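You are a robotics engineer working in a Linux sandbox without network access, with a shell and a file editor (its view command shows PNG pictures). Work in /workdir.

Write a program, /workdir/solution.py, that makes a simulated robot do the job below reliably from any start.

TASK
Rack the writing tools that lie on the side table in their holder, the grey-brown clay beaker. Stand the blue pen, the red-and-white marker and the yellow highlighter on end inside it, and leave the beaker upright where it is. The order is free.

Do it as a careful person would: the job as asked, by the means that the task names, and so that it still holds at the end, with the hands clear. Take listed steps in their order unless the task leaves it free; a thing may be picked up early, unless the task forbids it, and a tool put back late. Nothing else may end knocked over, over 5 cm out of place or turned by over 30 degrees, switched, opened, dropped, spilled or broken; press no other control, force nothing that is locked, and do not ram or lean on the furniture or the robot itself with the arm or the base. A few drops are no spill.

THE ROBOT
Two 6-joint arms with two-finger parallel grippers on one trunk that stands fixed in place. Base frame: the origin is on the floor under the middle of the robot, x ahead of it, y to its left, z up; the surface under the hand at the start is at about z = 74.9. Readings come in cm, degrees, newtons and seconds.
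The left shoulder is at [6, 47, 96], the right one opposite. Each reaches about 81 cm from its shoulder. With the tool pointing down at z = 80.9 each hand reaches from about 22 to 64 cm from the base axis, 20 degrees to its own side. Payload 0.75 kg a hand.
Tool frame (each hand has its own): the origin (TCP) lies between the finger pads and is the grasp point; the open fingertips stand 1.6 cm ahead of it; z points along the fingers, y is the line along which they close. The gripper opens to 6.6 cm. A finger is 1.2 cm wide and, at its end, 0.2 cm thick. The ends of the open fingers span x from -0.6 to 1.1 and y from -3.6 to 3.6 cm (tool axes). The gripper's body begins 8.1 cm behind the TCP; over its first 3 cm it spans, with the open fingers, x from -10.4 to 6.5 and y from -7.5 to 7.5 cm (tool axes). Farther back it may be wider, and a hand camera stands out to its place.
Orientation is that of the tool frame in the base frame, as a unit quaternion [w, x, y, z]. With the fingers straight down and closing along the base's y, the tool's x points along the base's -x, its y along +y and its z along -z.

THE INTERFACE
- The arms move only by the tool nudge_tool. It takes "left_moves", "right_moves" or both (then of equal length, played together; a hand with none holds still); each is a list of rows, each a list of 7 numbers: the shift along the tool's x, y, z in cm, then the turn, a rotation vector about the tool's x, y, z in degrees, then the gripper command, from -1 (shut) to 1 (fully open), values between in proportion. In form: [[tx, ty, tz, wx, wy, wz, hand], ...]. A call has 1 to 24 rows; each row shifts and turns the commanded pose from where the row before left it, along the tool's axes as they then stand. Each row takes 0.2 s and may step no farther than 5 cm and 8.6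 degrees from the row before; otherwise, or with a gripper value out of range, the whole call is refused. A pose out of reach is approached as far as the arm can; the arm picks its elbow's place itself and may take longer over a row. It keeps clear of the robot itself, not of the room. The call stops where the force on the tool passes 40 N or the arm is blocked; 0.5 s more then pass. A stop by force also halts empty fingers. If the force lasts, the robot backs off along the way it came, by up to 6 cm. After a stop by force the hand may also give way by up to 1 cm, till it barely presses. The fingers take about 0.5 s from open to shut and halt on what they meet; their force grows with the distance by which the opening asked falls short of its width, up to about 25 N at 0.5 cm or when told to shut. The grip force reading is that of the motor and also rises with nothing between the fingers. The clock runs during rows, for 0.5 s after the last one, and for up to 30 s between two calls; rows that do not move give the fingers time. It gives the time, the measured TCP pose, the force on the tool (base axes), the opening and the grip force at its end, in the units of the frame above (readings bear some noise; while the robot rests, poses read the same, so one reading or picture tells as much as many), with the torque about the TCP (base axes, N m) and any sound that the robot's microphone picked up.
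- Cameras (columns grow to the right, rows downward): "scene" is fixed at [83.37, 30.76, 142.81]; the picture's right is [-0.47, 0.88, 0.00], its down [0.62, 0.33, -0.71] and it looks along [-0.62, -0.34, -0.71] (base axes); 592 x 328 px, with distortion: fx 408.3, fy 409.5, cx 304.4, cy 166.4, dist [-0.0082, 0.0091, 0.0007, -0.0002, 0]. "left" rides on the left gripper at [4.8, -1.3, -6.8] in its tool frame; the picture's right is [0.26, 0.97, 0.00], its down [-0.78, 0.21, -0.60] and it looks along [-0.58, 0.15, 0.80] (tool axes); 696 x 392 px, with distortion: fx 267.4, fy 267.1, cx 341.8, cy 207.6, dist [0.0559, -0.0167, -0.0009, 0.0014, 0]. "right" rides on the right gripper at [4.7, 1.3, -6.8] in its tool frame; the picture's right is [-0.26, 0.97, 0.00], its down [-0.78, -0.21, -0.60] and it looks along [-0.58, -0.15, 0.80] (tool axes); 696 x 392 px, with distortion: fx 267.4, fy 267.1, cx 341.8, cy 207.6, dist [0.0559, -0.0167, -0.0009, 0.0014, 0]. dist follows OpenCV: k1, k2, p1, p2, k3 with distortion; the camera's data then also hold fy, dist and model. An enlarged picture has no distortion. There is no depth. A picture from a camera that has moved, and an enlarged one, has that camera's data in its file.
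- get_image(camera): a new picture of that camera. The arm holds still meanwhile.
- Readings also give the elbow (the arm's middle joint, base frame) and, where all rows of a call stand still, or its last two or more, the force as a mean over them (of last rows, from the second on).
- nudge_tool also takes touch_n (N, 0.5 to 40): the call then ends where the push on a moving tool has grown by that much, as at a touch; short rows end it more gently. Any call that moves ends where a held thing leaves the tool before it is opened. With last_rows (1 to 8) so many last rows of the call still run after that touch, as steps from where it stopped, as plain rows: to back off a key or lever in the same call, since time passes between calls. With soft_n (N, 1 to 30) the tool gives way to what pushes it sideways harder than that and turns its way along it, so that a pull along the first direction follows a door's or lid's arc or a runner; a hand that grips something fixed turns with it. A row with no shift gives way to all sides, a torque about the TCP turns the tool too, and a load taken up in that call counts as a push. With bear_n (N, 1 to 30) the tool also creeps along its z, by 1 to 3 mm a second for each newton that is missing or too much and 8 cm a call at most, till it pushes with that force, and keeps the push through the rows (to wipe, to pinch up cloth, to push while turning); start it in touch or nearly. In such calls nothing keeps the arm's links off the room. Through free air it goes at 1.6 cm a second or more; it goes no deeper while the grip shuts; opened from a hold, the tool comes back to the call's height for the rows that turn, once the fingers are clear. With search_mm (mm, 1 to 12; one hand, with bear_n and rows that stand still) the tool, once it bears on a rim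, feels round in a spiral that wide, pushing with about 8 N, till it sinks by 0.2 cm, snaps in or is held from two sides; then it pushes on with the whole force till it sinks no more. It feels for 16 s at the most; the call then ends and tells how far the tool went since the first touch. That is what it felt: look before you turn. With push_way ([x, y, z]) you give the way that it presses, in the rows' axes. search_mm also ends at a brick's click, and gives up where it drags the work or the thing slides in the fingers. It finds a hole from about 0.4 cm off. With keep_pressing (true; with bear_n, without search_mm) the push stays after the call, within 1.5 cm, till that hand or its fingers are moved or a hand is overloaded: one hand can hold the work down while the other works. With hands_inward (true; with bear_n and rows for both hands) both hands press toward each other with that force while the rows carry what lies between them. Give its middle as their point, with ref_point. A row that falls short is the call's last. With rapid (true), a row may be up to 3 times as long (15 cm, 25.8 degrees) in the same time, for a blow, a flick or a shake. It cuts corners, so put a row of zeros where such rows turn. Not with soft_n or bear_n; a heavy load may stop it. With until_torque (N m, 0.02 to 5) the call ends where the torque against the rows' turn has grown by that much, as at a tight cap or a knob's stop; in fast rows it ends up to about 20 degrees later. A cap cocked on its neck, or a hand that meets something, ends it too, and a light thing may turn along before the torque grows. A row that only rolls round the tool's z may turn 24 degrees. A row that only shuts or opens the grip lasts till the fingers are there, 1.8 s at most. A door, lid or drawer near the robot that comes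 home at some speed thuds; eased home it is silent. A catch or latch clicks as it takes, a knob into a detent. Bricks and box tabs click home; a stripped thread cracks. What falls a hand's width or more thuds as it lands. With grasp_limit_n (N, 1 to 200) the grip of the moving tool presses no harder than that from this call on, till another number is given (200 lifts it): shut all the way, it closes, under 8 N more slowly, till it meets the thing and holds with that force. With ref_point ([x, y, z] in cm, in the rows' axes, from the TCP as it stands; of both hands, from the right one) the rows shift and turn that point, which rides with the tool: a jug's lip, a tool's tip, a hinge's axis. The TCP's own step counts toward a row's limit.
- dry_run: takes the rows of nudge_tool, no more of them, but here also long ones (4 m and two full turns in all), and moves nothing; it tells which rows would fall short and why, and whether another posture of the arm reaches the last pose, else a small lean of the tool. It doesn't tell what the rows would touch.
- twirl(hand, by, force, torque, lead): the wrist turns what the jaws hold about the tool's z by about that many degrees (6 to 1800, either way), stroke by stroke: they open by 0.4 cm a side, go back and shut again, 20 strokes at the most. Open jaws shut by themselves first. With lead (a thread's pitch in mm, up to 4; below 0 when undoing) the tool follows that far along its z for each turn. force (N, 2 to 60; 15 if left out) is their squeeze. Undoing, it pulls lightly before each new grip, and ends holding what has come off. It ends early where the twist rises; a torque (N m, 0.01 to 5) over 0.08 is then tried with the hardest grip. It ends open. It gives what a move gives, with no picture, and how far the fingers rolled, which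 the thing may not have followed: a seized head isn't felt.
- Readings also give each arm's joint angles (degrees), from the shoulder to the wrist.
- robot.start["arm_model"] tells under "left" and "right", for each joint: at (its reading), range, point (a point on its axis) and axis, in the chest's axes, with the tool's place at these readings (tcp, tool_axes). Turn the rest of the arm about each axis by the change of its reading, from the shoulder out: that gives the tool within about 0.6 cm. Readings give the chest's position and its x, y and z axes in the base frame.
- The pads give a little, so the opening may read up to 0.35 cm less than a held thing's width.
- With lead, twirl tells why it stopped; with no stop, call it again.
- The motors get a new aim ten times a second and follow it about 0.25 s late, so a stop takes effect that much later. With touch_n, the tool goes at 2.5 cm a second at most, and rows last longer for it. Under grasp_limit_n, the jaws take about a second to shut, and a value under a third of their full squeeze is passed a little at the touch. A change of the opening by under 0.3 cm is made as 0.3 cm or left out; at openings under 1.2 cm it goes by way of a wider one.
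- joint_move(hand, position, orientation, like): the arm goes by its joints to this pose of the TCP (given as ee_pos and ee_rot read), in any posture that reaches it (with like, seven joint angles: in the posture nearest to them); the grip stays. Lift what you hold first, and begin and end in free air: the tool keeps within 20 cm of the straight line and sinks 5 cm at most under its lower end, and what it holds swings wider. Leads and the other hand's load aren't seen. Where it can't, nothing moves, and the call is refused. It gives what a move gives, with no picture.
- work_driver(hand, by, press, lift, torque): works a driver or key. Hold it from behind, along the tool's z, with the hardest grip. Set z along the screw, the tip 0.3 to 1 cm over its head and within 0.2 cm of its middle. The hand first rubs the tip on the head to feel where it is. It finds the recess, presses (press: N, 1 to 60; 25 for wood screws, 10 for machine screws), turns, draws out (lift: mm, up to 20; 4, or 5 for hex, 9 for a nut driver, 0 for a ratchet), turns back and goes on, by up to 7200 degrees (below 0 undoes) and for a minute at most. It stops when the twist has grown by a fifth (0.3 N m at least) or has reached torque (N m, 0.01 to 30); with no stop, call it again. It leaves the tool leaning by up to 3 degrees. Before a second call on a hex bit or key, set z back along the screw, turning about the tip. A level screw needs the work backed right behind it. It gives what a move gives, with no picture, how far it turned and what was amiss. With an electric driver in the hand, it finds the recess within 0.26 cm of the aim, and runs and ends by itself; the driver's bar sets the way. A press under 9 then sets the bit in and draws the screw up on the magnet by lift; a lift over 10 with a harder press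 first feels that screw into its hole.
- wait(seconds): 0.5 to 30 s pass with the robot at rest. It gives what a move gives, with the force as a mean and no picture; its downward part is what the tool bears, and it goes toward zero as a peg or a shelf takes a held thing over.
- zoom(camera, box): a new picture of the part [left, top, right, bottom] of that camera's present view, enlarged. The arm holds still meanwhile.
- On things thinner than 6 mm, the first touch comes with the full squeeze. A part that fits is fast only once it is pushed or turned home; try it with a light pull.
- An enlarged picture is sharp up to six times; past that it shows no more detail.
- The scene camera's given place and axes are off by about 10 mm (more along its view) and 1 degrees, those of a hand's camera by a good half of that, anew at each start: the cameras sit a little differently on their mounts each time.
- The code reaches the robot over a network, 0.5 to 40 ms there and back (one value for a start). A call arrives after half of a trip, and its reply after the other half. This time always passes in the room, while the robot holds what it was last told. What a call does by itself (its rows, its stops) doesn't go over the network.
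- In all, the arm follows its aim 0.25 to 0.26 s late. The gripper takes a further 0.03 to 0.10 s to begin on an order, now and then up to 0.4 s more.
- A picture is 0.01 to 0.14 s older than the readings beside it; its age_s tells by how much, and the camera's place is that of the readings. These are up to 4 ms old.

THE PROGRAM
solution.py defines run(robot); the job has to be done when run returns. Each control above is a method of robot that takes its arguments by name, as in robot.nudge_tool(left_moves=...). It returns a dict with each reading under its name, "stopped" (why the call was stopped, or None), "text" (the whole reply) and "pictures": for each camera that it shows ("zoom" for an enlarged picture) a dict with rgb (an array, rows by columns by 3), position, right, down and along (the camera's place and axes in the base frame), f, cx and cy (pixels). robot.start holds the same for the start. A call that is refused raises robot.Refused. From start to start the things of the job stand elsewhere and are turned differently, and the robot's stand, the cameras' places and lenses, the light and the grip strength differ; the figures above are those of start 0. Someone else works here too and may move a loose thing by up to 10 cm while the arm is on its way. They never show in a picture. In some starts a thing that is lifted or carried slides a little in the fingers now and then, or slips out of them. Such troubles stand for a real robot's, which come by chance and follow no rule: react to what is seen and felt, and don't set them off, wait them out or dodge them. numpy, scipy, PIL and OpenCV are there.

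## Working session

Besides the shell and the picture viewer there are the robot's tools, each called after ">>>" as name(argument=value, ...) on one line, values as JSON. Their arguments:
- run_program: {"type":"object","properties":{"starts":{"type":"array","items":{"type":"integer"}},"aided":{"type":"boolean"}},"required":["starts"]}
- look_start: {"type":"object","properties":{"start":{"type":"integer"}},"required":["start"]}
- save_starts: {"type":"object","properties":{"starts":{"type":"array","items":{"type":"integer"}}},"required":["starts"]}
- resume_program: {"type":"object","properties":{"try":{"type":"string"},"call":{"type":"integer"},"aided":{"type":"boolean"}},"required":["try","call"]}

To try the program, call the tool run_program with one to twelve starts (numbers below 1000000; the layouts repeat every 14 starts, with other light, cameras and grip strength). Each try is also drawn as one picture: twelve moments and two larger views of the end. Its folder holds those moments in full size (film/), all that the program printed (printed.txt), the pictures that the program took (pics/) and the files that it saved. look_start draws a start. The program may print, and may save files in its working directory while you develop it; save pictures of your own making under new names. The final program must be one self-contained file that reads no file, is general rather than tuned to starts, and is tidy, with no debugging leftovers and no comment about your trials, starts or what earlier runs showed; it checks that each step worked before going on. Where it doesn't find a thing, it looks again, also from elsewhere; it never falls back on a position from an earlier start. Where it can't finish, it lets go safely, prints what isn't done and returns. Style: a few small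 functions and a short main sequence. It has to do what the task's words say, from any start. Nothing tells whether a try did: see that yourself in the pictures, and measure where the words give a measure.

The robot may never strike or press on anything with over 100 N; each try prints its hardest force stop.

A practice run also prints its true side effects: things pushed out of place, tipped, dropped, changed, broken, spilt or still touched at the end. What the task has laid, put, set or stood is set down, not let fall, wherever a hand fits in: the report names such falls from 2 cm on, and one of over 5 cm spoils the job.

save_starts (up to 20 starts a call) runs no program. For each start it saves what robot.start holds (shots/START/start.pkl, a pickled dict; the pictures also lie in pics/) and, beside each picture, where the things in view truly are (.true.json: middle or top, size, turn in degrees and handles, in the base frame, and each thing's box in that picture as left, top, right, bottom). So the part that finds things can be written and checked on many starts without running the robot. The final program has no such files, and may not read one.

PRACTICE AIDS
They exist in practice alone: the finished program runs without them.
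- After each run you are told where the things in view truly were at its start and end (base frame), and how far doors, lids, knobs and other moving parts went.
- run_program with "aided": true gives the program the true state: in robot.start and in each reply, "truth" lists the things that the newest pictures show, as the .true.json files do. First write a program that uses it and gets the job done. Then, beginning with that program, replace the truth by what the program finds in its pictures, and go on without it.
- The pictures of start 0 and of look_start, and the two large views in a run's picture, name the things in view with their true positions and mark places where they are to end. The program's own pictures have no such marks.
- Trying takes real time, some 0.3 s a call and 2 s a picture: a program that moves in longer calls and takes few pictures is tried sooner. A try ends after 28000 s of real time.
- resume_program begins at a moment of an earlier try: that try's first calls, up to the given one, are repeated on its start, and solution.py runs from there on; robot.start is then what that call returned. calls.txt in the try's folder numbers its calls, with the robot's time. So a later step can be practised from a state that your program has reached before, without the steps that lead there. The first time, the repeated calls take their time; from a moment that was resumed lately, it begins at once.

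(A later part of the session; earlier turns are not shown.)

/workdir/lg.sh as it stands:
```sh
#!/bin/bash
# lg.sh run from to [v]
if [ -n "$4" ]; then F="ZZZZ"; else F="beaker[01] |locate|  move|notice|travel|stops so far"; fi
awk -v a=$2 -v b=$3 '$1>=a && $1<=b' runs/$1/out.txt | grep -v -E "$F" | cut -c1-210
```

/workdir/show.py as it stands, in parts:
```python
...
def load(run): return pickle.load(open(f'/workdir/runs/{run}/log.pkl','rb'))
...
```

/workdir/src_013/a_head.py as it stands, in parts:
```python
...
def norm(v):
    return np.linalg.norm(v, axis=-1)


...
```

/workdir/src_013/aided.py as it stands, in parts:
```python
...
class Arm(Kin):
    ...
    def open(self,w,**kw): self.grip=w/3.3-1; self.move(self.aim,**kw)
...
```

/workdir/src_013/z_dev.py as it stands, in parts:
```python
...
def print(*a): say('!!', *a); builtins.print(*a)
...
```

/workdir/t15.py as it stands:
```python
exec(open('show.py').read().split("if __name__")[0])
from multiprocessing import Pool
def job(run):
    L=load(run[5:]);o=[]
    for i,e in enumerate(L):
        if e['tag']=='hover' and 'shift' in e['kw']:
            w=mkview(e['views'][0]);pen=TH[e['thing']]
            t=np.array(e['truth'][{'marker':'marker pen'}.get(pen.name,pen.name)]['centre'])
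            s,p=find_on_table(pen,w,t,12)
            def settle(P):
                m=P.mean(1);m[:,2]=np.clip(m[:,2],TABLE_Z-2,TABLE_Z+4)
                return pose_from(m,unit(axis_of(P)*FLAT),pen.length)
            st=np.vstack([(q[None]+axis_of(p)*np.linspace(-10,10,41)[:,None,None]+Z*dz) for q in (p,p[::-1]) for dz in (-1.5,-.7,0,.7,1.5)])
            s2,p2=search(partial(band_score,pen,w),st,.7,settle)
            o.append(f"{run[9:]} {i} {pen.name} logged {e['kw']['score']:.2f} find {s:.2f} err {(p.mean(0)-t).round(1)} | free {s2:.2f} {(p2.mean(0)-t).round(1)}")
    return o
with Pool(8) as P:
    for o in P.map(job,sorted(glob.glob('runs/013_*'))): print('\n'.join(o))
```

```bash
cd /workdir && ./lg.sh 013_start7 0 400 | head -150
```

```text
    3   #0 fingers None [left] score 0.94 off [-0.4,0.1,-0.2]
   11   #1 fingers None [right] score 0.92 off [0.1,-0.3,0.0]
   15   beaker [55.5,-14.2,74.9] [scene,left,right] [[-1.2,-0.6,2.9],[-0.6,-0.2,0.9],[1.8,0.8,-1.7]]
   15   verdict highlighter standing 0 lying 2.83
   15   verdict marker standing 0 lying 1.40
   15   verdict pen standing 0 lying 1.38
   15   #20 pose beaker [] rel [[0.0,0.0,0.0],[0.0,0.0,9.5]] TRUE-err [-0.3,-0.7,0.1] REL-err [0.0,0.0,0.0] foot 74.90
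   15   #21 pose highlighter [] rel [[-14.0,25.4,0.8],[-18.8,14.1,0.8]] TRUE-err [-0.3,-0.8,0.0] REL-err [-0.1,-0.1,0.0] foot 74.90
   15   #22 pose marker [] rel [[-19.7,-0.9,0.9],[-9.1,7.5,0.9]] TRUE-err [-0.5,-0.6,0.0] REL-err [-0.2,0.1,0.0] foot 74.90
   15   #23 pose pen [] rel [[-26.7,6.8,0.5],[-22.6,-6.8,0.5]] TRUE-err [-0.5,-0.2,0.0] REL-err [-0.2,0.5,0.0] foot 74.90
   15   #24 pose bottle [] rel [[1.9,-12.6,0.0],[1.9,-12.6,27.0]] TRUE-err [1.5,-2.5,0.1] REL-err [1.8,-1.9,0.1] foot 74.90
   15 == pick highlighter right order -1 lean 27.00 roll 8 True 27.51
   31   #25 hover highlighter [right] score 0.78 shift [[-0.1,-0.1,0.0],[0.3,-0.2,0.0]] TRUE-err [-0.2,-1.0,0.0]
   34   #28 hover highlighter [right] score 0.66 off [-0.6,0.1,-4.6] TRUE-err [-0.7,-0.6,0.0]
   36   #29 hover highlighter [right] score 0.52 off [-0.1,0.0,-2.5] TRUE-err [-0.7,-0.5,0.0]
   40   touch [0.1,0.0,-0.4] sink 0.15
   45  rack highlighter [[-2.5,1.4,12.7],[-0.4,0.2,0.7]] gate [-0.4,0.2,9.5] above [55.7,42.0,64.7,-75.9,81.5,105.1]
   45   way0 [[39.0,6.0,83.0],[36.0,7.0,87.0],[35.0,7.0,92.0],[35.0,6.0,98.0],[36.0,5.0,105.0],[44.0,-1.0,100.0],[50.0,-8.0,97.0]]
   45   way1 [[39.0,6.0,83.0],[40.0,-1.0,82.0],[39.0,-1.0,83.0],[41.0,-6.0,88.0],[41.0,-5.0,96.0],[45.0,-7.0,97.0],[50.0,-9.0,97.0]]
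   56   beaker [55.5,-14.2,74.9] [scene,left] [[-0.8,-0.7,2.9],[-0.9,1.3,1.2]]
   56   #36 air highlighter [scene,left] support [0.60,0.67] shift [[-0.2,-1.0,-1.3],[0.1,-1.0,-1.2]] rel [[-0.8,-0.6,13.7],[-2.5,0.6,25.8]] TRUE-err [0.1,-0.7,0.1] REL-err [0.3,0.0,0.1] foot 88.50
   58   beaker [55.5,-14.2,74.9] [scene,left] [[-0.7,-0.5,3.1],[1.4,0.8,0.2]]
   58   #41 air highlighter [scene,left] support [0.53,0.74] shift [[-0.5,0.0,0.2],[-1.0,-0.1,0.1]] rel [[-0.6,0.4,11.1],[-3.2,1.4,22.9]] TRUE-err [-0.6,-0.6,0.2] REL-err [-0.3,0.1,0.2] foot 85.50
   58   off gate [-0.2,0.1,1.6] 2.84
   61   beaker [55.5,-14.2,74.9] [scene,left] [[-1.0,-0.1,2.4],[1.0,1.6,-0.2]]
   61   #46 air highlighter [scene,left] support [0.70,0.71] shift [[0.1,0.0,0.0],[0.3,-0.2,0.0]] rel [[-0.5,0.1,8.6],[-2.2,1.2,20.6]] TRUE-err [-0.4,-0.8,0.2] REL-err [-0.2,-0.1,0.2] foot 83.20
   65   beaker [55.5,-14.2,74.9] [scene,left] [[-0.8,-0.6,2.6],[-0.9,1.3,2.1]]
   65   #51 air highlighter [scene,left] support [0.44,0.81] shift [[0.2,-0.1,0.1],[0.4,0.0,0.2]] rel [[-0.3,0.1,5.1],[-2.1,1.4,17.1]] TRUE-err [-0.1,-0.7,0.4] REL-err [0.1,0.0,0.4] foot 79.40
   70   bottom [[0.1,0.0,0.4],[0.2,0.0,0.4]]
   70   #52 release highlighter [scene,left] rel [[-2.4,1.4,13.1],[-0.3,0.2,1.1]] TRUE-err [0.0,-0.7,0.3] REL-err [0.3,0.0,0.3] foot 75.50
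   73   #53 left highlighter [scene,left] TRUE-err [0.0,-0.8,0.3]
   86   beaker [54.9,-13.4,74.9] [scene,left,right] [[-0.4,-0.9,3.2],[-0.4,-0.1,0.4],[0.8,1.0,-0.8]]
   86   #63 racked highlighter [scene,left,right] support [0.58,0.33,0.39] rel [[-0.6,0.2,0.9],[-2.6,1.3,12.9]] TRUE-err [-0.8,-0.1,0.1] REL-err [0.0,-0.1,0.1] foot 75.50
   86   verdict highlighter standing 1.31 lying 0
   86   verdict marker standing 0 lying 1.05
   86   verdict pen standing 0 lying 0.66
   86   #73 pose beaker [] rel [[0.0,0.0,0.0],[0.0,0.0,9.5]] TRUE-err [-0.9,0.1,0.1] REL-err [0.0,0.0,0.0] foot 74.90
   86   #74 pose bottle [] rel [[1.8,-11.7,0.0],[1.8,-11.7,27.0]] TRUE-err [0.9,-0.9,0.1] REL-err [1.7,-1.0,0.1] foot 74.90
   86   #75 pose highlighter [] rel [[-0.6,0.2,0.9],[-2.6,1.3,12.9]] TRUE-err [-0.8,-0.1,0.1] REL-err [0.0,-0.1,0.1] foot 75.50
   86   #76 pose marker [] rel [[-2.3,13.1,0.9],[-12.8,4.7,0.9]] TRUE-err [5.8,5.8,0.0] REL-err [6.6,5.7,0.0] foot 74.90
   86   #77 pose pen [] rel [[-26.7,6.8,0.5],[-21.9,-6.6,0.5]] TRUE-err [-0.7,0.7,0.0] REL-err [0.1,0.6,0.0] foot 74.90
   86 == pick marker right order -1 lean 27.00 roll -8 True 17.75
   99   #78 hover marker [right] score 0.35 shift [[1.3,-0.5,0.0],[1.5,-0.8,0.0]] TRUE-err [7.2,5.2,0.0]
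  103   #80 hover marker [right] score 0.40 off [0.1,0.0,-4.8] TRUE-err [5.9,6.1,0.0]
  105   #81 hover marker [right] score 0.38 off [0.2,0.5,-2.1] TRUE-err [6.1,6.2,0.0]
  109   touch [0.0,-0.1,-0.2] sink 0.15
  113  rack marker [[2.7,0.2,14.1],[1.2,-0.3,0.7]] gate [1.2,-0.3,9.5] above [45.8,32.4,62.6,-54.6,60.2,71.7]
  113   way0 [[47.0,-4.0,83.0],[50.0,-3.0,93.0],[51.0,-4.0,104.0],[50.0,-6.0,114.0],[50.0,-9.0,117.0],[52.0,-11.0,111.0],[54.0,-12.0,106.0],[56.0,-13.0,101.0]]
  113   way1 [[47.0,-4.0,83.0],[50.0,-5.0,91.0],[49.0,-14.0,101.0],[49.0,-17.0,111.0],[49.0,-16.0,114.0],[51.0,-12.0,110.0],[54.0,-12.0,105.0],[56.0,-13.0,101.0]]
  132   beaker [54.9,-13.4,74.9] [scene,left] [[-0.4,-0.8,3.2],[-0.1,0.0,0.9]]
  132   #88 air marker [scene,left] support [0.02,0.44] shift [[-3.7,-0.5,-0.5],[-5.4,0.0,-0.5]] rel [[-2.8,-0.7,17.9],[-2.9,0.3,31.3]] TRUE-err [-6.7,0.1,-9.2] REL-err [-5.8,0.0,-9.2] foot 101.90
  132 !! Setback: the marker is not seen in the hand.
  135   beaker [54.6,-13.9,74.9] [scene,left] [[0.1,-0.4,3.3],[-0.1,0.4,0.9]]
  135   #95 racked highlighter [scene,left] support [0.54,0.33] rel [[-0.6,0.3,0.9],[-2.6,1.3,12.9]] TRUE-err [-1.2,-0.5,0.1] REL-err [0.0,-0.1,0.1] foot 75.50
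  135   verdict highlighter standing 0.87 lying 0
  135   verdict pen standing 0 lying 0.40
  135   #100 pose beaker [] rel [[0.0,0.0,0.0],[0.0,0.0,9.5]] TRUE-err [-1.2,-0.4,0.1] REL-err [0.0,0.0,0.0] foot 74.90
  135   #101 pose bottle [] rel [[1.6,-14.1,0.0],[1.6,-14.1,27.0]] TRUE-err [0.2,-3.8,0.1] REL-err [1.5,-3.4,0.1] foot 74.90
  135   #102 pose highlighter [] rel [[-0.6,0.3,0.9],[-2.6,1.3,12.9]] TRUE-err [-1.2,-0.5,0.1] REL-err [0.0,-0.1,0.1] foot 75.50
  135   #103 pose pen [] rel [[-26.4,6.4,0.5],[-21.9,-7.1,0.5]] TRUE-err [-1.0,-0.3,0.0] REL-err [0.3,0.1,0.0] foot 74.90
  135  rack marker [[2.7,0.2,14.1],[1.2,-0.3,0.7]] gate [1.2,-0.3,9.5] above [45.7,30.9,65.1,-55.0,59.5,72.6]
  135   way0 [[57.0,-13.0,101.0],[57.0,-14.0,100.0],[56.0,-14.0,100.0]]
  135   way1 [[57.0,-13.0,101.0],[57.0,-14.0,100.0],[56.0,-14.0,100.0]]
  140   beaker [54.6,-13.9,74.9] [scene,left] [[0.1,-0.4,3.4],[-0.2,0.4,0.7]]
  140   #110 air marker [scene,left] support [0.02,0.39] shift [[-3.8,-1.0,-0.1],[-5.3,-0.5,0.0]] rel [[-2.7,-1.0,17.5],[-2.6,0.1,31.0]] TRUE-err [-6.8,-0.5,-8.8] REL-err [-5.5,-0.1,-8.8] foot 101.10
  140 !! Setback: the marker is not seen in the hand.
  143   beaker [54.6,-13.7,74.9] [scene,left] [[-0.1,-0.1,3.2],[0.1,0.1,1.0]]
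  143   #117 racked highlighter [scene,left] support [0.60,0.33] rel [[-0.6,0.3,0.9],[-2.6,1.3,12.9]] TRUE-err [-1.2,-0.3,0.1] REL-err [0.0,-0.1,0.1] foot 75.50
  143   verdict highlighter standing 0.93 lying 0
  143   verdict pen standing 0 lying 0
  143   #122 pose beaker [] rel [[0.0,0.0,0.0],[0.0,0.0,9.5]] TRUE-err [-1.2,-0.2,0.1] REL-err [0.0,0.0,0.0] foot 74.90
  143   #123 pose bottle [] rel [[1.5,-14.2,0.0],[1.5,-14.2,27.0]] TRUE-err [0.2,-3.7,0.1] REL-err [1.4,-3.5,0.1] foot 74.90
  143   #124 pose highlighter [] rel [[-0.6,0.3,0.9],[-2.6,1.3,12.9]] TRUE-err [-1.2,-0.3,0.1] REL-err [0.0,-0.1,0.1] foot 75.50
  143  rack marker [[2.7,0.2,14.1],[1.2,-0.3,0.7]] gate [1.2,-0.3,9.5] above [45.8,31.3,64.5,-54.9,59.8,72.5]
  143   way0 [[56.0,-14.0,101.0],[57.0,-14.0,100.0],[57.0,-14.0,100.0]]
  143   way1 [[56.0,-14.0,101.0],[57.0,-14.0,100.0],[57.0,-14.0,100.0]]
  147   beaker [54.6,-13.7,74.9] [scene,left] [[0.0,-0.5,3.4],[-0.1,0.3,0.8]]
  147   #131 air marker [scene,left] support [0.02,0.40] shift [[-3.7,-0.8,0.0],[-5.3,-0.4,0.1]] rel [[-2.5,-1.0,17.9],[-2.5,0.0,31.4]] TRUE-err [-6.7,-0.3,-8.7] REL-err [-5.5,0.0,-8.7] foot 101.30
  147 !! Setback: the marker is not seen in the hand.
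  150   beaker [54.6,-13.9,74.9] [scene,left] [[0.1,-0.4,3.4],[-0.1,0.4,0.6]]
  150   #138 racked highlighter [scene,left] support [0.59,0.33] rel [[-0.6,0.3,0.9],[-2.6,1.3,12.9]] TRUE-err [-1.2,-0.5,0.1] REL-err [0.0,-0.1,0.1] foot 75.50
  150   verdict highlighter standing 0.92 lying 0
  150   verdict pen standing 0 lying 0.27
  150   #143 pose beaker [] rel [[0.0,0.0,0.0],[0.0,0.0,9.5]] TRUE-err [-1.2,-0.4,0.1] REL-err [0.0,0.0,0.0] foot 74.90
  150   #144 pose bottle [] rel [[1.5,-14.0,0.0],[1.5,-14.0,27.0]] TRUE-err [0.2,-3.7,0.1] REL-err [1.4,-3.3,0.1] foot 74.90
  150   #145 pose highlighter [] rel [[-0.6,0.3,0.9],[-2.6,1.3,12.9]] TRUE-err [-1.2,-0.5,0.1] REL-err [0.0,-0.1,0.1] foot 75.50
  150   #146 pose pen [] rel [[-26.3,5.9,0.5],[-21.7,-7.5,0.5]] TRUE-err [-0.8,-0.7,0.0] REL-err [0.4,-0.3,0.0] foot 74.90
  150  rack marker [[2.7,0.2,14.1],[1.2,-0.3,0.7]] gate [1.2,-0.3,9.5] above [45.7,31.1,64.8,-55.0,59.6,72.5]
  150   way0 [[57.0,-14.0,101.0],[57.0,-14.0,100.0],[57.0,-14.0,100.0]]
  150   way1 [[57.0,-14.0,101.0],[57.0,-14.0,100.0],[57.0,-14.0,100.0]]
  155   beaker [54.6,-13.9,74.9] [scene,left] [[-0.1,0.1,3.1],[-0.2,0.4,0.8]]
  155   #153 air marker [scene,left] support [0.01,0.39] shift [[-3.7,-1.0,-0.1],[-5.3,-0.7,0.0]] rel [[-2.6,-1.1,17.4],[-2.5,-0.2,30.9]] TRUE-err [-6.7,-0.6,-8.8] REL-err [-5.5,-0.2,-8.8] foot 101.00
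  155 !! Setback: the marker is not seen in the hand.
  158   beaker [54.5,-13.9,74.9] [scene,left] [[0.2,-0.4,3.4],[-0.2,0.4,0.7]]
  158   #160 racked highlighter [scene,left] support [0.61,0.33] rel [[-0.6,0.3,0.9],[-2.6,1.3,12.9]] TRUE-err [-1.2,-0.5,0.1] REL-err [0.0,-0.1,0.1] foot 75.50
  158   verdict highlighter standing 0.94 lying 0
  158   verdict pen standing 0 lying 0
  158   #165 pose beaker [] rel [[0.0,0.0,0.0],[0.0,0.0,9.5]] TRUE-err [-1.3,-0.4,0.1] REL-err [0.0,0.0,0.0] foot 74.90
  158   #166 pose bottle [] rel [[1.6,-14.1,0.0],[1.6,-14.1,27.0]] TRUE-err [0.3,-3.8,0.1] REL-err [1.5,-3.4,0.1] foot 74.90
  158   #167 pose highlighter [] rel [[-0.6,0.3,0.9],[-2.6,1.3,12.9]] TRUE-err [-1.2,-0.5,0.1] REL-err [0.0,-0.1,0.1] foot 75.50
  158  lay down [[34.3,-10.9,75.8],[43.2,-0.8,75.8]] 16
  158   way0 [[57.0,-14.0,101.0],[53.0,-13.0,102.0],[50.0,-11.0,104.0],[47.0,-9.0,105.0],[45.0,-7.0,100.0],[43.0,-7.0,95.0],[42.0,-8.0,90.0]]
  158   way1 [[57.0,-14.0,101.0],[54.0,-14.0,102.0],[52.0,-14.0,100.0],[50.0,-13.0,99.0],[47.0,-9.0,97.0],[46.0,-10.0,93.0],[43.0,-8.0,90.0]]
  193   beaker [54.5,-13.3,74.9] [scene,left,right] [[0.1,-1.2,3.2],[-0.2,-0.3,0.8],[0.1,1.5,-0.4]]
  193   #177 racked highlighter [scene,left,right] support [0.52,0.35,0.37] rel [[-0.5,0.4,0.9],[-2.5,1.2,12.9]] TRUE-err [-1.2,0.1,0.1] REL-err [0.1,-0.1,0.1] foot 75.50
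  193   verdict highlighter standing 1.24 lying 0
  193   #181 racked marker [scene,left,right] support [0.00,0.00,0.00] rel [[2.6,-0.3,13.7],[-1.8,0.1,0.9]] TRUE-err [20.1,0.4,6.0] REL-err [21.4,0.2,6.0] foot 74.30
  193   verdict marker standing 0.00 lying 0.73
  193   verdict pen standing 0 lying 0.47
  193   #188 pose beaker [] rel [[0.0,0.0,0.0],[0.0,0.0,9.5]] TRUE-err [-1.3,0.2,0.1] REL-err [0.0,0.0,0.0] foot 74.90
  193   #189 pose bottle [] rel [[1.7,-12.1,0.0],[1.7,-12.1,27.0]] TRUE-err [0.4,-1.2,0.1] REL-err [1.6,-1.4,0.1] foot 74.90
  193   #190 pose highlighter [] rel [[-0.5,0.4,0.9],[-2.5,1.2,12.9]] TRUE-err [-1.2,0.1,0.1] REL-err [0.1,-0.1,0.1] foot 75.50
  193   #191 pose marker [] rel [[-26.3,-4.9,0.9],[-16.6,4.4,0.9]] TRUE-err [-1.7,0.2,-0.4] REL-err [-0.4,0.0,-0.4] foot 74.30
  193   #192 pose pen [] rel [[-26.8,6.1,0.5],[-22.3,-7.4,0.5]] TRUE-err [-1.0,0.1,0.1] REL-err [0.2,-0.1,0.1] foot 74.50
  193 == pick marker right order -1 lean 18.00 roll 0 True 18.25
  204   #193 hover marker [right] score 0.57 shift [[2.9,-1.6,0.0],[2.0,-0.7,0.0]] TRUE-err [0.8,-0.9,-0.4]
  207   #195 hover marker [right] score 0.41 off [-0.5,-0.2,-4.3] TRUE-err [-2.0,0.2,-0.4]
  209   #196 hover marker [right] score 0.38 off [-0.7,-0.2,-2.6] TRUE-err [-2.4,-0.1,-0.4]
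  213   touch [0.4,0.0,0.0] sink 0.00
  218  rack marker [[2.7,0.2,14.1],[1.2,-0.3,0.7]] gate [1.2,-0.3,9.5] above [46.2,31.5,69.8,-68.5,55.7,84.0]
  218   way0 [[32.0,-14.0,84.0],[37.0,-13.0,90.0],[41.0,-12.0,97.0],[45.0,-12.0,107.0],[47.0,-13.0,112.0],[51.0,-13.0,109.0],[53.0,-13.0,105.0],[56.0,-13.0,101.0]]
  218   way1 [[32.0,-14.0,84.0],[40.0,-14.0,86.0],[46.0,-15.0,93.0],[47.0,-15.0,102.0],[48.0,-16.0,108.0],[49.0,-16.0,105.0],[50.0,-15.0,101.0],[56.0,-13.0,101.0]]
  228   beaker [54.5,-13.3,74.9] [scene,left] [[-0.1,-0.4,2.7],[2.2,1.0,0.1]]
  228   #203 air marker [scene,left] support [0.07,0.49] shift [[-1.2,-0.6,0.4],[0.2,-1.8,0.1]] rel [[-0.5,-0.9,18.6],[2.6,-1.5,31.7]] TRUE-err [-1.9,-0.3,0.1] REL-err [-0.7,-0.5,0.1] foot 93.10
  232   beaker [54.5,-13.3,74.9] [scene,left] [[0.0,-0.4,3.0],[0.0,-0.6,1.0]]
  232   #208 air marker [scene,left] support [0.05,0.57] shift [[0.5,0.1,-0.5],[1.1,0.7,-0.6]] rel [[2.1,-0.2,13.8],[4.2,0.8,27.1]] TRUE-err [-1.0,0.3,-0.3] REL-err [0.2,0.1,-0.3] foot 88.70
  232   off gate [0.9,0.1,4.3] 3.22
  235   beaker [54.5,-13.3,74.9] [scene,left] [[-0.1,-1.3,3.5],[-0.2,-0.2,0.8]]
  235   #213 air marker [scene,left] support [0.10,0.58] shift [[0.0,-0.1,0.1],[0.0,0.0,0.1]] rel [[1.1,-0.5,14.2],[2.7,0.0,27.6]] TRUE-err [-1.1,0.3,-0.2] REL-err [0.2,0.0,-0.2] foot 89.10
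  235   off gate [-0.1,-0.2,4.7] 0.29
  239   beaker [54.5,-13.3,74.9] [scene,left] [[0.1,-2.0,2.7],[0.0,-0.8,1.2]]
  239   #218 air marker [scene,left] support [0.07,0.55] shift [[-0.4,0.4,0.2],[0.0,-0.3,0.1]] rel [[0.7,0.2,9.1],[2.7,-0.1,22.5]] TRUE-err [-1.2,0.5,0.1] REL-err [0.1,0.3,0.1] foot 83.80
  248   beaker [54.5,-13.3,74.9] [scene,left] [[-0.5,-2.3,2.4],[2.0,1.1,0.8]]
  248   #225 air marker [scene,left] support [0.12,0.36] shift [[0.0,-0.2,-0.1],[-0.4,0.0,0.0]] rel [[1.2,-0.6,5.0],[2.2,0.0,18.4]] TRUE-err [-1.4,0.4,0.1] REL-err [-0.1,0.2,0.1] foot 79.70
  252   bottom [[0.0,0.1,2.6],[0.2,0.2,2.5]]
  252   #226 release marker [scene,left] rel [[2.7,0.2,16.7],[1.4,-0.1,3.2]] TRUE-err [-1.2,0.4,0.1] REL-err [0.0,0.2,0.1] foot 77.90
  252 !! Setback: the marker met something on its way into the beaker.
  258   beaker [55.1,-13.7,74.9] [scene,left] [[-0.4,-1.9,3.4],[0.4,1.9,-2.2]]
  258   #233 racked highlighter [scene,left] support [0.16,0.31] rel [[-0.9,0.5,0.9],[-2.5,1.6,12.9]] TRUE-err [-0.9,-0.1,0.1] REL-err [-0.2,0.1,0.1] foot 75.50
  258   verdict highlighter standing 0.47 lying 0
  258   verdict pen standing 0 lying 0.29
  258   #238 pose beaker [] rel [[0.0,0.0,0.0],[0.0,0.0,9.5]] TRUE-err [-0.7,-0.2,0.1] REL-err [0.0,0.0,0.0] foot 74.90
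  258   #239 pose bottle [] rel [[0.6,-13.9,0.0],[0.6,-13.9,27.0]] TRUE-err [-0.3,-3.3,0.1] REL-err [0.5,-3.2,0.1] foot 74.90
  258   #240 pose highlighter [] rel [[-0.9,0.5,0.9],[-2.5,1.6,12.9]] TRUE-err [-0.9,-0.1,0.1] REL-err [-0.2,0.1,0.1] foot 75.50
  258   #241 pose pen [] rel [[-28.5,7.0,0.5],[-23.0,-6.1,0.5]] TRUE-err [-1.6,1.0,0.1] REL-err [-0.9,1.2,0.1] foot 74.50
  258  rack marker [[-1.8,-2.1,14.0],[0.4,-1.5,0.7]] gate [0.4,-1.5,9.5] above [47.6,24.4,99.8,-118.1,56.8,133.1]
  258   way0 [[57.0,-14.0,98.0],[56.0,-14.0,99.0],[56.0,-15.0,99.0],[56.0,-15.0,100.0],[55.0,-15.0,100.0],[54.0,-15.0,100.0]]
  258   way1 [[57.0,-14.0,98.0],[56.0,-14.0,99.0],[56.0,-15.0,99.0],[56.0,-15.0,100.0],[55.0,-15.0,100.0],[54.0,-15.0,100.0]]
  265   beaker [55.1,-13.7,74.9] [scene,left] [[-0.2,-0.9,3.2],[-0.5,0.1,0.9]]
  265   #248 air marker [scene,left] support [0.51,0.62] shift [[0.6,-0.7,-0.1],[1.1,-0.6,-0.1]] rel [[1.0,-2.0,16.5],[-0.5,-2.1,29.9]] TRUE-err [-0.5,0.1,0.1] REL-err [0.2,0.2,0.1] foot 91.10
```

```bash
cd /workdir && cat > t16.py <<'E'
import pickle,glob,numpy as np
a=[];b=[]
for f in sorted(glob.glob('runs/01[13]_*/log.pkl')):
    L=pickle.load(open(f,'rb'));off=None
    for e in L:
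        if e['tag']=='hover' and 'shift' in e['kw']: off=-e['kw']['shift'].mean(0)
        if e['tag']=='air' and off is not None:
            s=e['kw']['shift'].mean(0);a.append(np.linalg.norm(s[:2]));b.append([np.linalg.norm((s+k*off)[:2]) for k in (0,.5,1)]);off=None
b=np.array(b);print(len(b),b.mean(0),np.percentile(b,[50,90,100],axis=0))
E
python3 t16.py; python3 t15.py; grep -h touch runs/013_*/out.txt | head -60
```

```text
78 [1.61912639 1.44382116 1.65199571] [[1.21216409 1.0831223  1.2832415 ]
 [3.17546169 3.01456929 3.2374496 ]
 [6.52959709 6.7357584  7.62060946]]
start1 25 highlighter logged 0.96 find 0.96 err [0.6 1.2 0. ] | free 1.00 [0.5 1.1 0.5]
start1 81 marker logged 0.69 find 0.69 err [0.5 0.3 0. ] | free 0.69 [0.5 0.3 0. ]
start1 137 pen logged 0.82 find 0.81 err [-0.6  0.1  0. ] | free 0.88 [-0.1  0.2 -1.2]
start10 25 highlighter logged 0.93 find 0.93 err [-0.2  0.3  0. ] | free 0.96 [-0.3  0.3 -0.5]
start10 84 marker logged 0.75 find 0.74 err [-0.6  0.3  0. ] | free 0.80 [-0.8  0.3 -0.6]
start10 141 pen logged 0.79 find 0.79 err [-0.4  0.1  0. ] | free 0.83 [-0.3 -0.1 -0.7]
start10 288 pen logged 0.85 find 0.85 err [0.5 0.8 0.1] | free 0.90 [ 0.8  0.6 -0.9]
start10 455 pen logged 0.86 find 0.86 err [0.5 0.  0.1] | free 0.87 [ 0.6  0.  -0.3]
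start10 591 pen logged 0.75 find 0.75 err [-0.7 -0.2  0.1] | free 0.86 [-0.8 -0.1 -1.8]
start10 738 pen logged 0.81 find 0.81 err [ 0.4 -0.1  0.1] | free 0.88 [ 0.6  0.1 -1.3]
start11 25 highlighter logged 0.90 find 0.90 err [0.3 0.2 0. ] | free 0.96 [ 0.2  0.1 -0.9]
start11 81 marker logged 0.48 find 0.49 err [0.6 0.9 0. ] | free 0.50 [0.6 0.9 0.2]
start11 138 pen logged 0.86 find 0.86 err [0.3 1.8 0. ] | free 0.86 [ 0.3  1.8 -0. ]
start12 26 highlighter logged 0.88 find 0.88 err [0.3 1.2 0. ] | free 0.99 [-0.1  1.  -1.8]
start12 88 marker logged 0.60 find 0.60 err [ 0.4 -1.3  0. ] | free 0.84 [-0.  -0.9 -1.5]
start12 123 marker logged 0.63 find 0.63 err [ 0.5 -1.2  0. ] | free 0.84 [ 0.1 -0.9 -1.2]
start12 183 pen logged 0.60 find 0.60 err [-0.6 -1.1  0. ] | free 0.68 [-0.8 -0.6 -1.6]
start13 25 highlighter logged 0.88 find 0.89 err [-0.9  0.5  0. ] | free 0.97 [-0.7  0.5 -1.1]
start13 81 marker logged 0.53 find 0.53 err [-0.  -0.8  0. ] | free 0.78 [-0.2 -0.2 -1.4]
start13 137 pen logged 0.56 find 0.56 err [-0.8 -0.7  0. ] | free 0.75 [-0.2 -0.6 -2.5]
start14 25 highlighter logged 0.86 find 0.87 err [-0.5  0.2  0. ] | free 0.95 [-0.3  0.1 -1. ]
start14 83 marker logged 0.56 find 0.56 err [ 0.5 -0.3  0. ] | free 0.79 [ 0.4  0.2 -1.4]
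start14 116 marker logged 0.54 find 0.55 err [-0.   0.9  0. ] | free 0.69 [ 0.1  1.3 -0.8]
start14 173 pen logged 0.56 find 0.56 err [0.3 0.3 0. ] | free 0.70 [ 0.2 -0.5 -2.3]
start3 25 highlighter logged 0.94 find 0.94 err [1.  2.4 0. ] | free 0.95 [ 1.2  2.4 -0.4]
start3 78 marker logged 0.67 find 0.68 err [1.9 2.1 0. ] | free 0.70 [ 2.1  2.1 -0.4]
start3 127 pen logged 0.68 find 0.68 err [-0.2  0.1  0. ] | free 0.74 [-0.2  0.4 -0.7]
start3 229 pen logged 0.70 find 0.70 err [0.4 1.4 0. ] | free 0.81 [ 0.5  2.  -2.3]
start4 25 highlighter logged 0.98 find 0.98 err [0.4 0.2 0. ] | free 1.00 [ 0.4  0.2 -0.3]
start4 83 marker logged 0.67 find 0.66 err [-0.3 -1.3  0. ] | free 0.70 [-0.4 -1.1 -0.4]
start4 136 pen logged 0.79 find 0.79 err [-1.2 -0.2  0. ] | free 0.83 [-1.   0.3 -1.2]
start5 25 highlighter logged 0.87 find 0.87 err [-1.2  2.1  0. ] | free 0.92 [-1.1  2.1 -1.1]
start5 56 highlighter logged 0.87 find 0.86 err [-1.3  2.1  0. ] | free 0.94 [-1.1  2.3 -1.2]
start5 118 marker logged 0.78 find 0.78 err [0.6 0.6 0. ] | free 0.85 [0.7 0.1 0.9]
start5 184 pen logged 0.92 find 0.92 err [0.3 1.2 0. ] | free 0.92 [0.2 1.2 0.1]
start7 25 highlighter logged 0.78 find 0.78 err [-0.2 -1.   0. ] | free 0.96 [-0.6 -0.7 -2.5]
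start7 78 marker logged 0.35 find 0.40 err [ 1.  -0.2  0. ] | free 0.68 [ 0.5 -1.  -2. ]
start7 193 marker logged 0.57 find 0.58 err [ 0.8 -0.9 -0.4] | free 0.68 [ 0.8 -1.4 -2.3]
start7 291 pen logged 0.67 find 0.67 err [-0.6 -0.4  0.1] | free 0.79 [-0.8 -0.4 -2.2]
start8 25 highlighter logged 1.00 find 1.00 err [-0.3  0.3  0. ] | free 1.00 [-0.2  0.2 -0.2]
start8 53 highlighter logged 0.98 find 0.98 err [0.2 0.1 0. ] | free 0.98 [0.2 0.1 0. ]
start8 110 marker logged 0.75 find 0.74 err [0.1 0.5 0. ] | free 0.75 [ 0.1  0.5 -0.1]
start8 163 pen logged 0.83 find 0.83 err [ 2.1 -0.3  0. ] | free 0.84 [ 2.1 -0.3 -0.1]
start8 194 pen logged 0.82 find 0.82 err [2.  0.  0.1] | free 0.83 [ 2.2  0.1 -0.8]
start9 25 highlighter logged 0.95 find 0.96 err [ 0.4 -0.3  0. ] | free 0.96 [ 0.4 -0.3  0.1]
start9 86 marker logged 0.65 find 0.65 err [0.1 0.8 0. ] | free 0.70 [ 0.1  0.9 -0.6]
start9 118 marker logged 0.55 find 0.55 err [-0.8  0.3  0. ] | free 0.71 [-0.7  0.4 -1.1]
start9 190 pen logged 0.60 find 0.58 err [-0.4  0.5 -0.1] | free 0.64 [-0.2  0.7 -1. ]
   35   touch [0.0,0.1,0.1] sink 0.00
  105   touch [0.2,0.1,-0.1] sink 0.00
  177   touch [0.2,0.1,0.1] sink 0.15
   39   touch [-0.1,-0.1,0.1] sink 0.15
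  122   touch [0.1,-0.1,0.4] sink 0.30
  200   touch [0.3,-0.1,0.4] sink 0.30
  338   touch [0.0,0.0,0.3] sink 0.15
  538   touch [0.1,0.1,0.3] sink 0.15
  653   touch [-0.1,0.1,-0.1] sink 0.00
  779   touch [0.2,0.0,0.0] sink 0.00
   36   touch [0.2,0.0,-0.1] sink 0.15
  102   touch [0.3,0.1,0.5] sink 0.30
  178   touch [0.2,0.1,0.2] sink 0.00
   40   touch [0.0,0.0,-0.2] sink 0.00
  107   touch [0.0,0.0,-0.2] sink 0.15
  151   touch [0.1,0.0,-0.2] sink 0.15
  224   touch [0.0,-0.1,-0.1] sink 0.15
   37   touch [-0.2,-0.1,-0.3] sink 0.00
  116   touch [-0.3,-0.1,0.2] sink 0.15
  193   touch [0.1,0.1,-0.3] sink 0.00
   36   touch [-0.2,-0.2,-0.2] sink 0.00
  116   touch [0.2,0.1,-0.3] sink 0.00
  154   touch [0.1,0.3,0.5] sink 0.30
  222   touch [0.1,-0.5,0.1] sink 0.30
   34   touch [-0.1,0.2,0.2] sink 0.15
   99   touch [0.2,-0.1,-0.2] sink 0.30
  179   touch [0.2,0.1,0.7] sink 0.30
  303   touch [0.1,0.0,-0.9] sink 0.00
   34   touch [0.0,0.0,-0.1] sink 0.00
  103   touch [0.1,0.1,0.3] sink 0.30
  175   touch [0.0,-0.1,-0.2] sink 0.00
   39   touch [0.2,-0.1,-0.4] sink 0.00
   76   touch [0.2,0.0,0.0] sink 0.15
  157   touch [0.2,0.0,-0.1] sink 0.15
  232   touch [0.0,0.1,-0.1] sink 0.00
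   40   touch [0.1,0.0,-0.4] sink 0.15
  109   touch [0.0,-0.1,-0.2] sink 0.15
  213   touch [0.4,0.0,0.0] sink 0.00
  321   touch [-0.1,-0.2,-0.3] sink 0.00
   38   touch [0.1,-0.2,-0.2] sink 0.00
   71   touch [0.0,0.0,0.2] sink 0.15
  143   touch [0.0,-0.1,-0.1] sink 0.00
  210   touch [0.0,-0.3,0.3] sink 0.00
  246   touch [0.1,-0.3,0.3] sink 0.00
   35   touch [0.1,-0.2,0.8] sink 0.30
  103   touch [0.0,0.1,0.1] sink 0.00
  141   touch [0.0,0.1,-0.2] sink 0.00
  219   touch [0.0,0.3,0.1] sink 0.15
```

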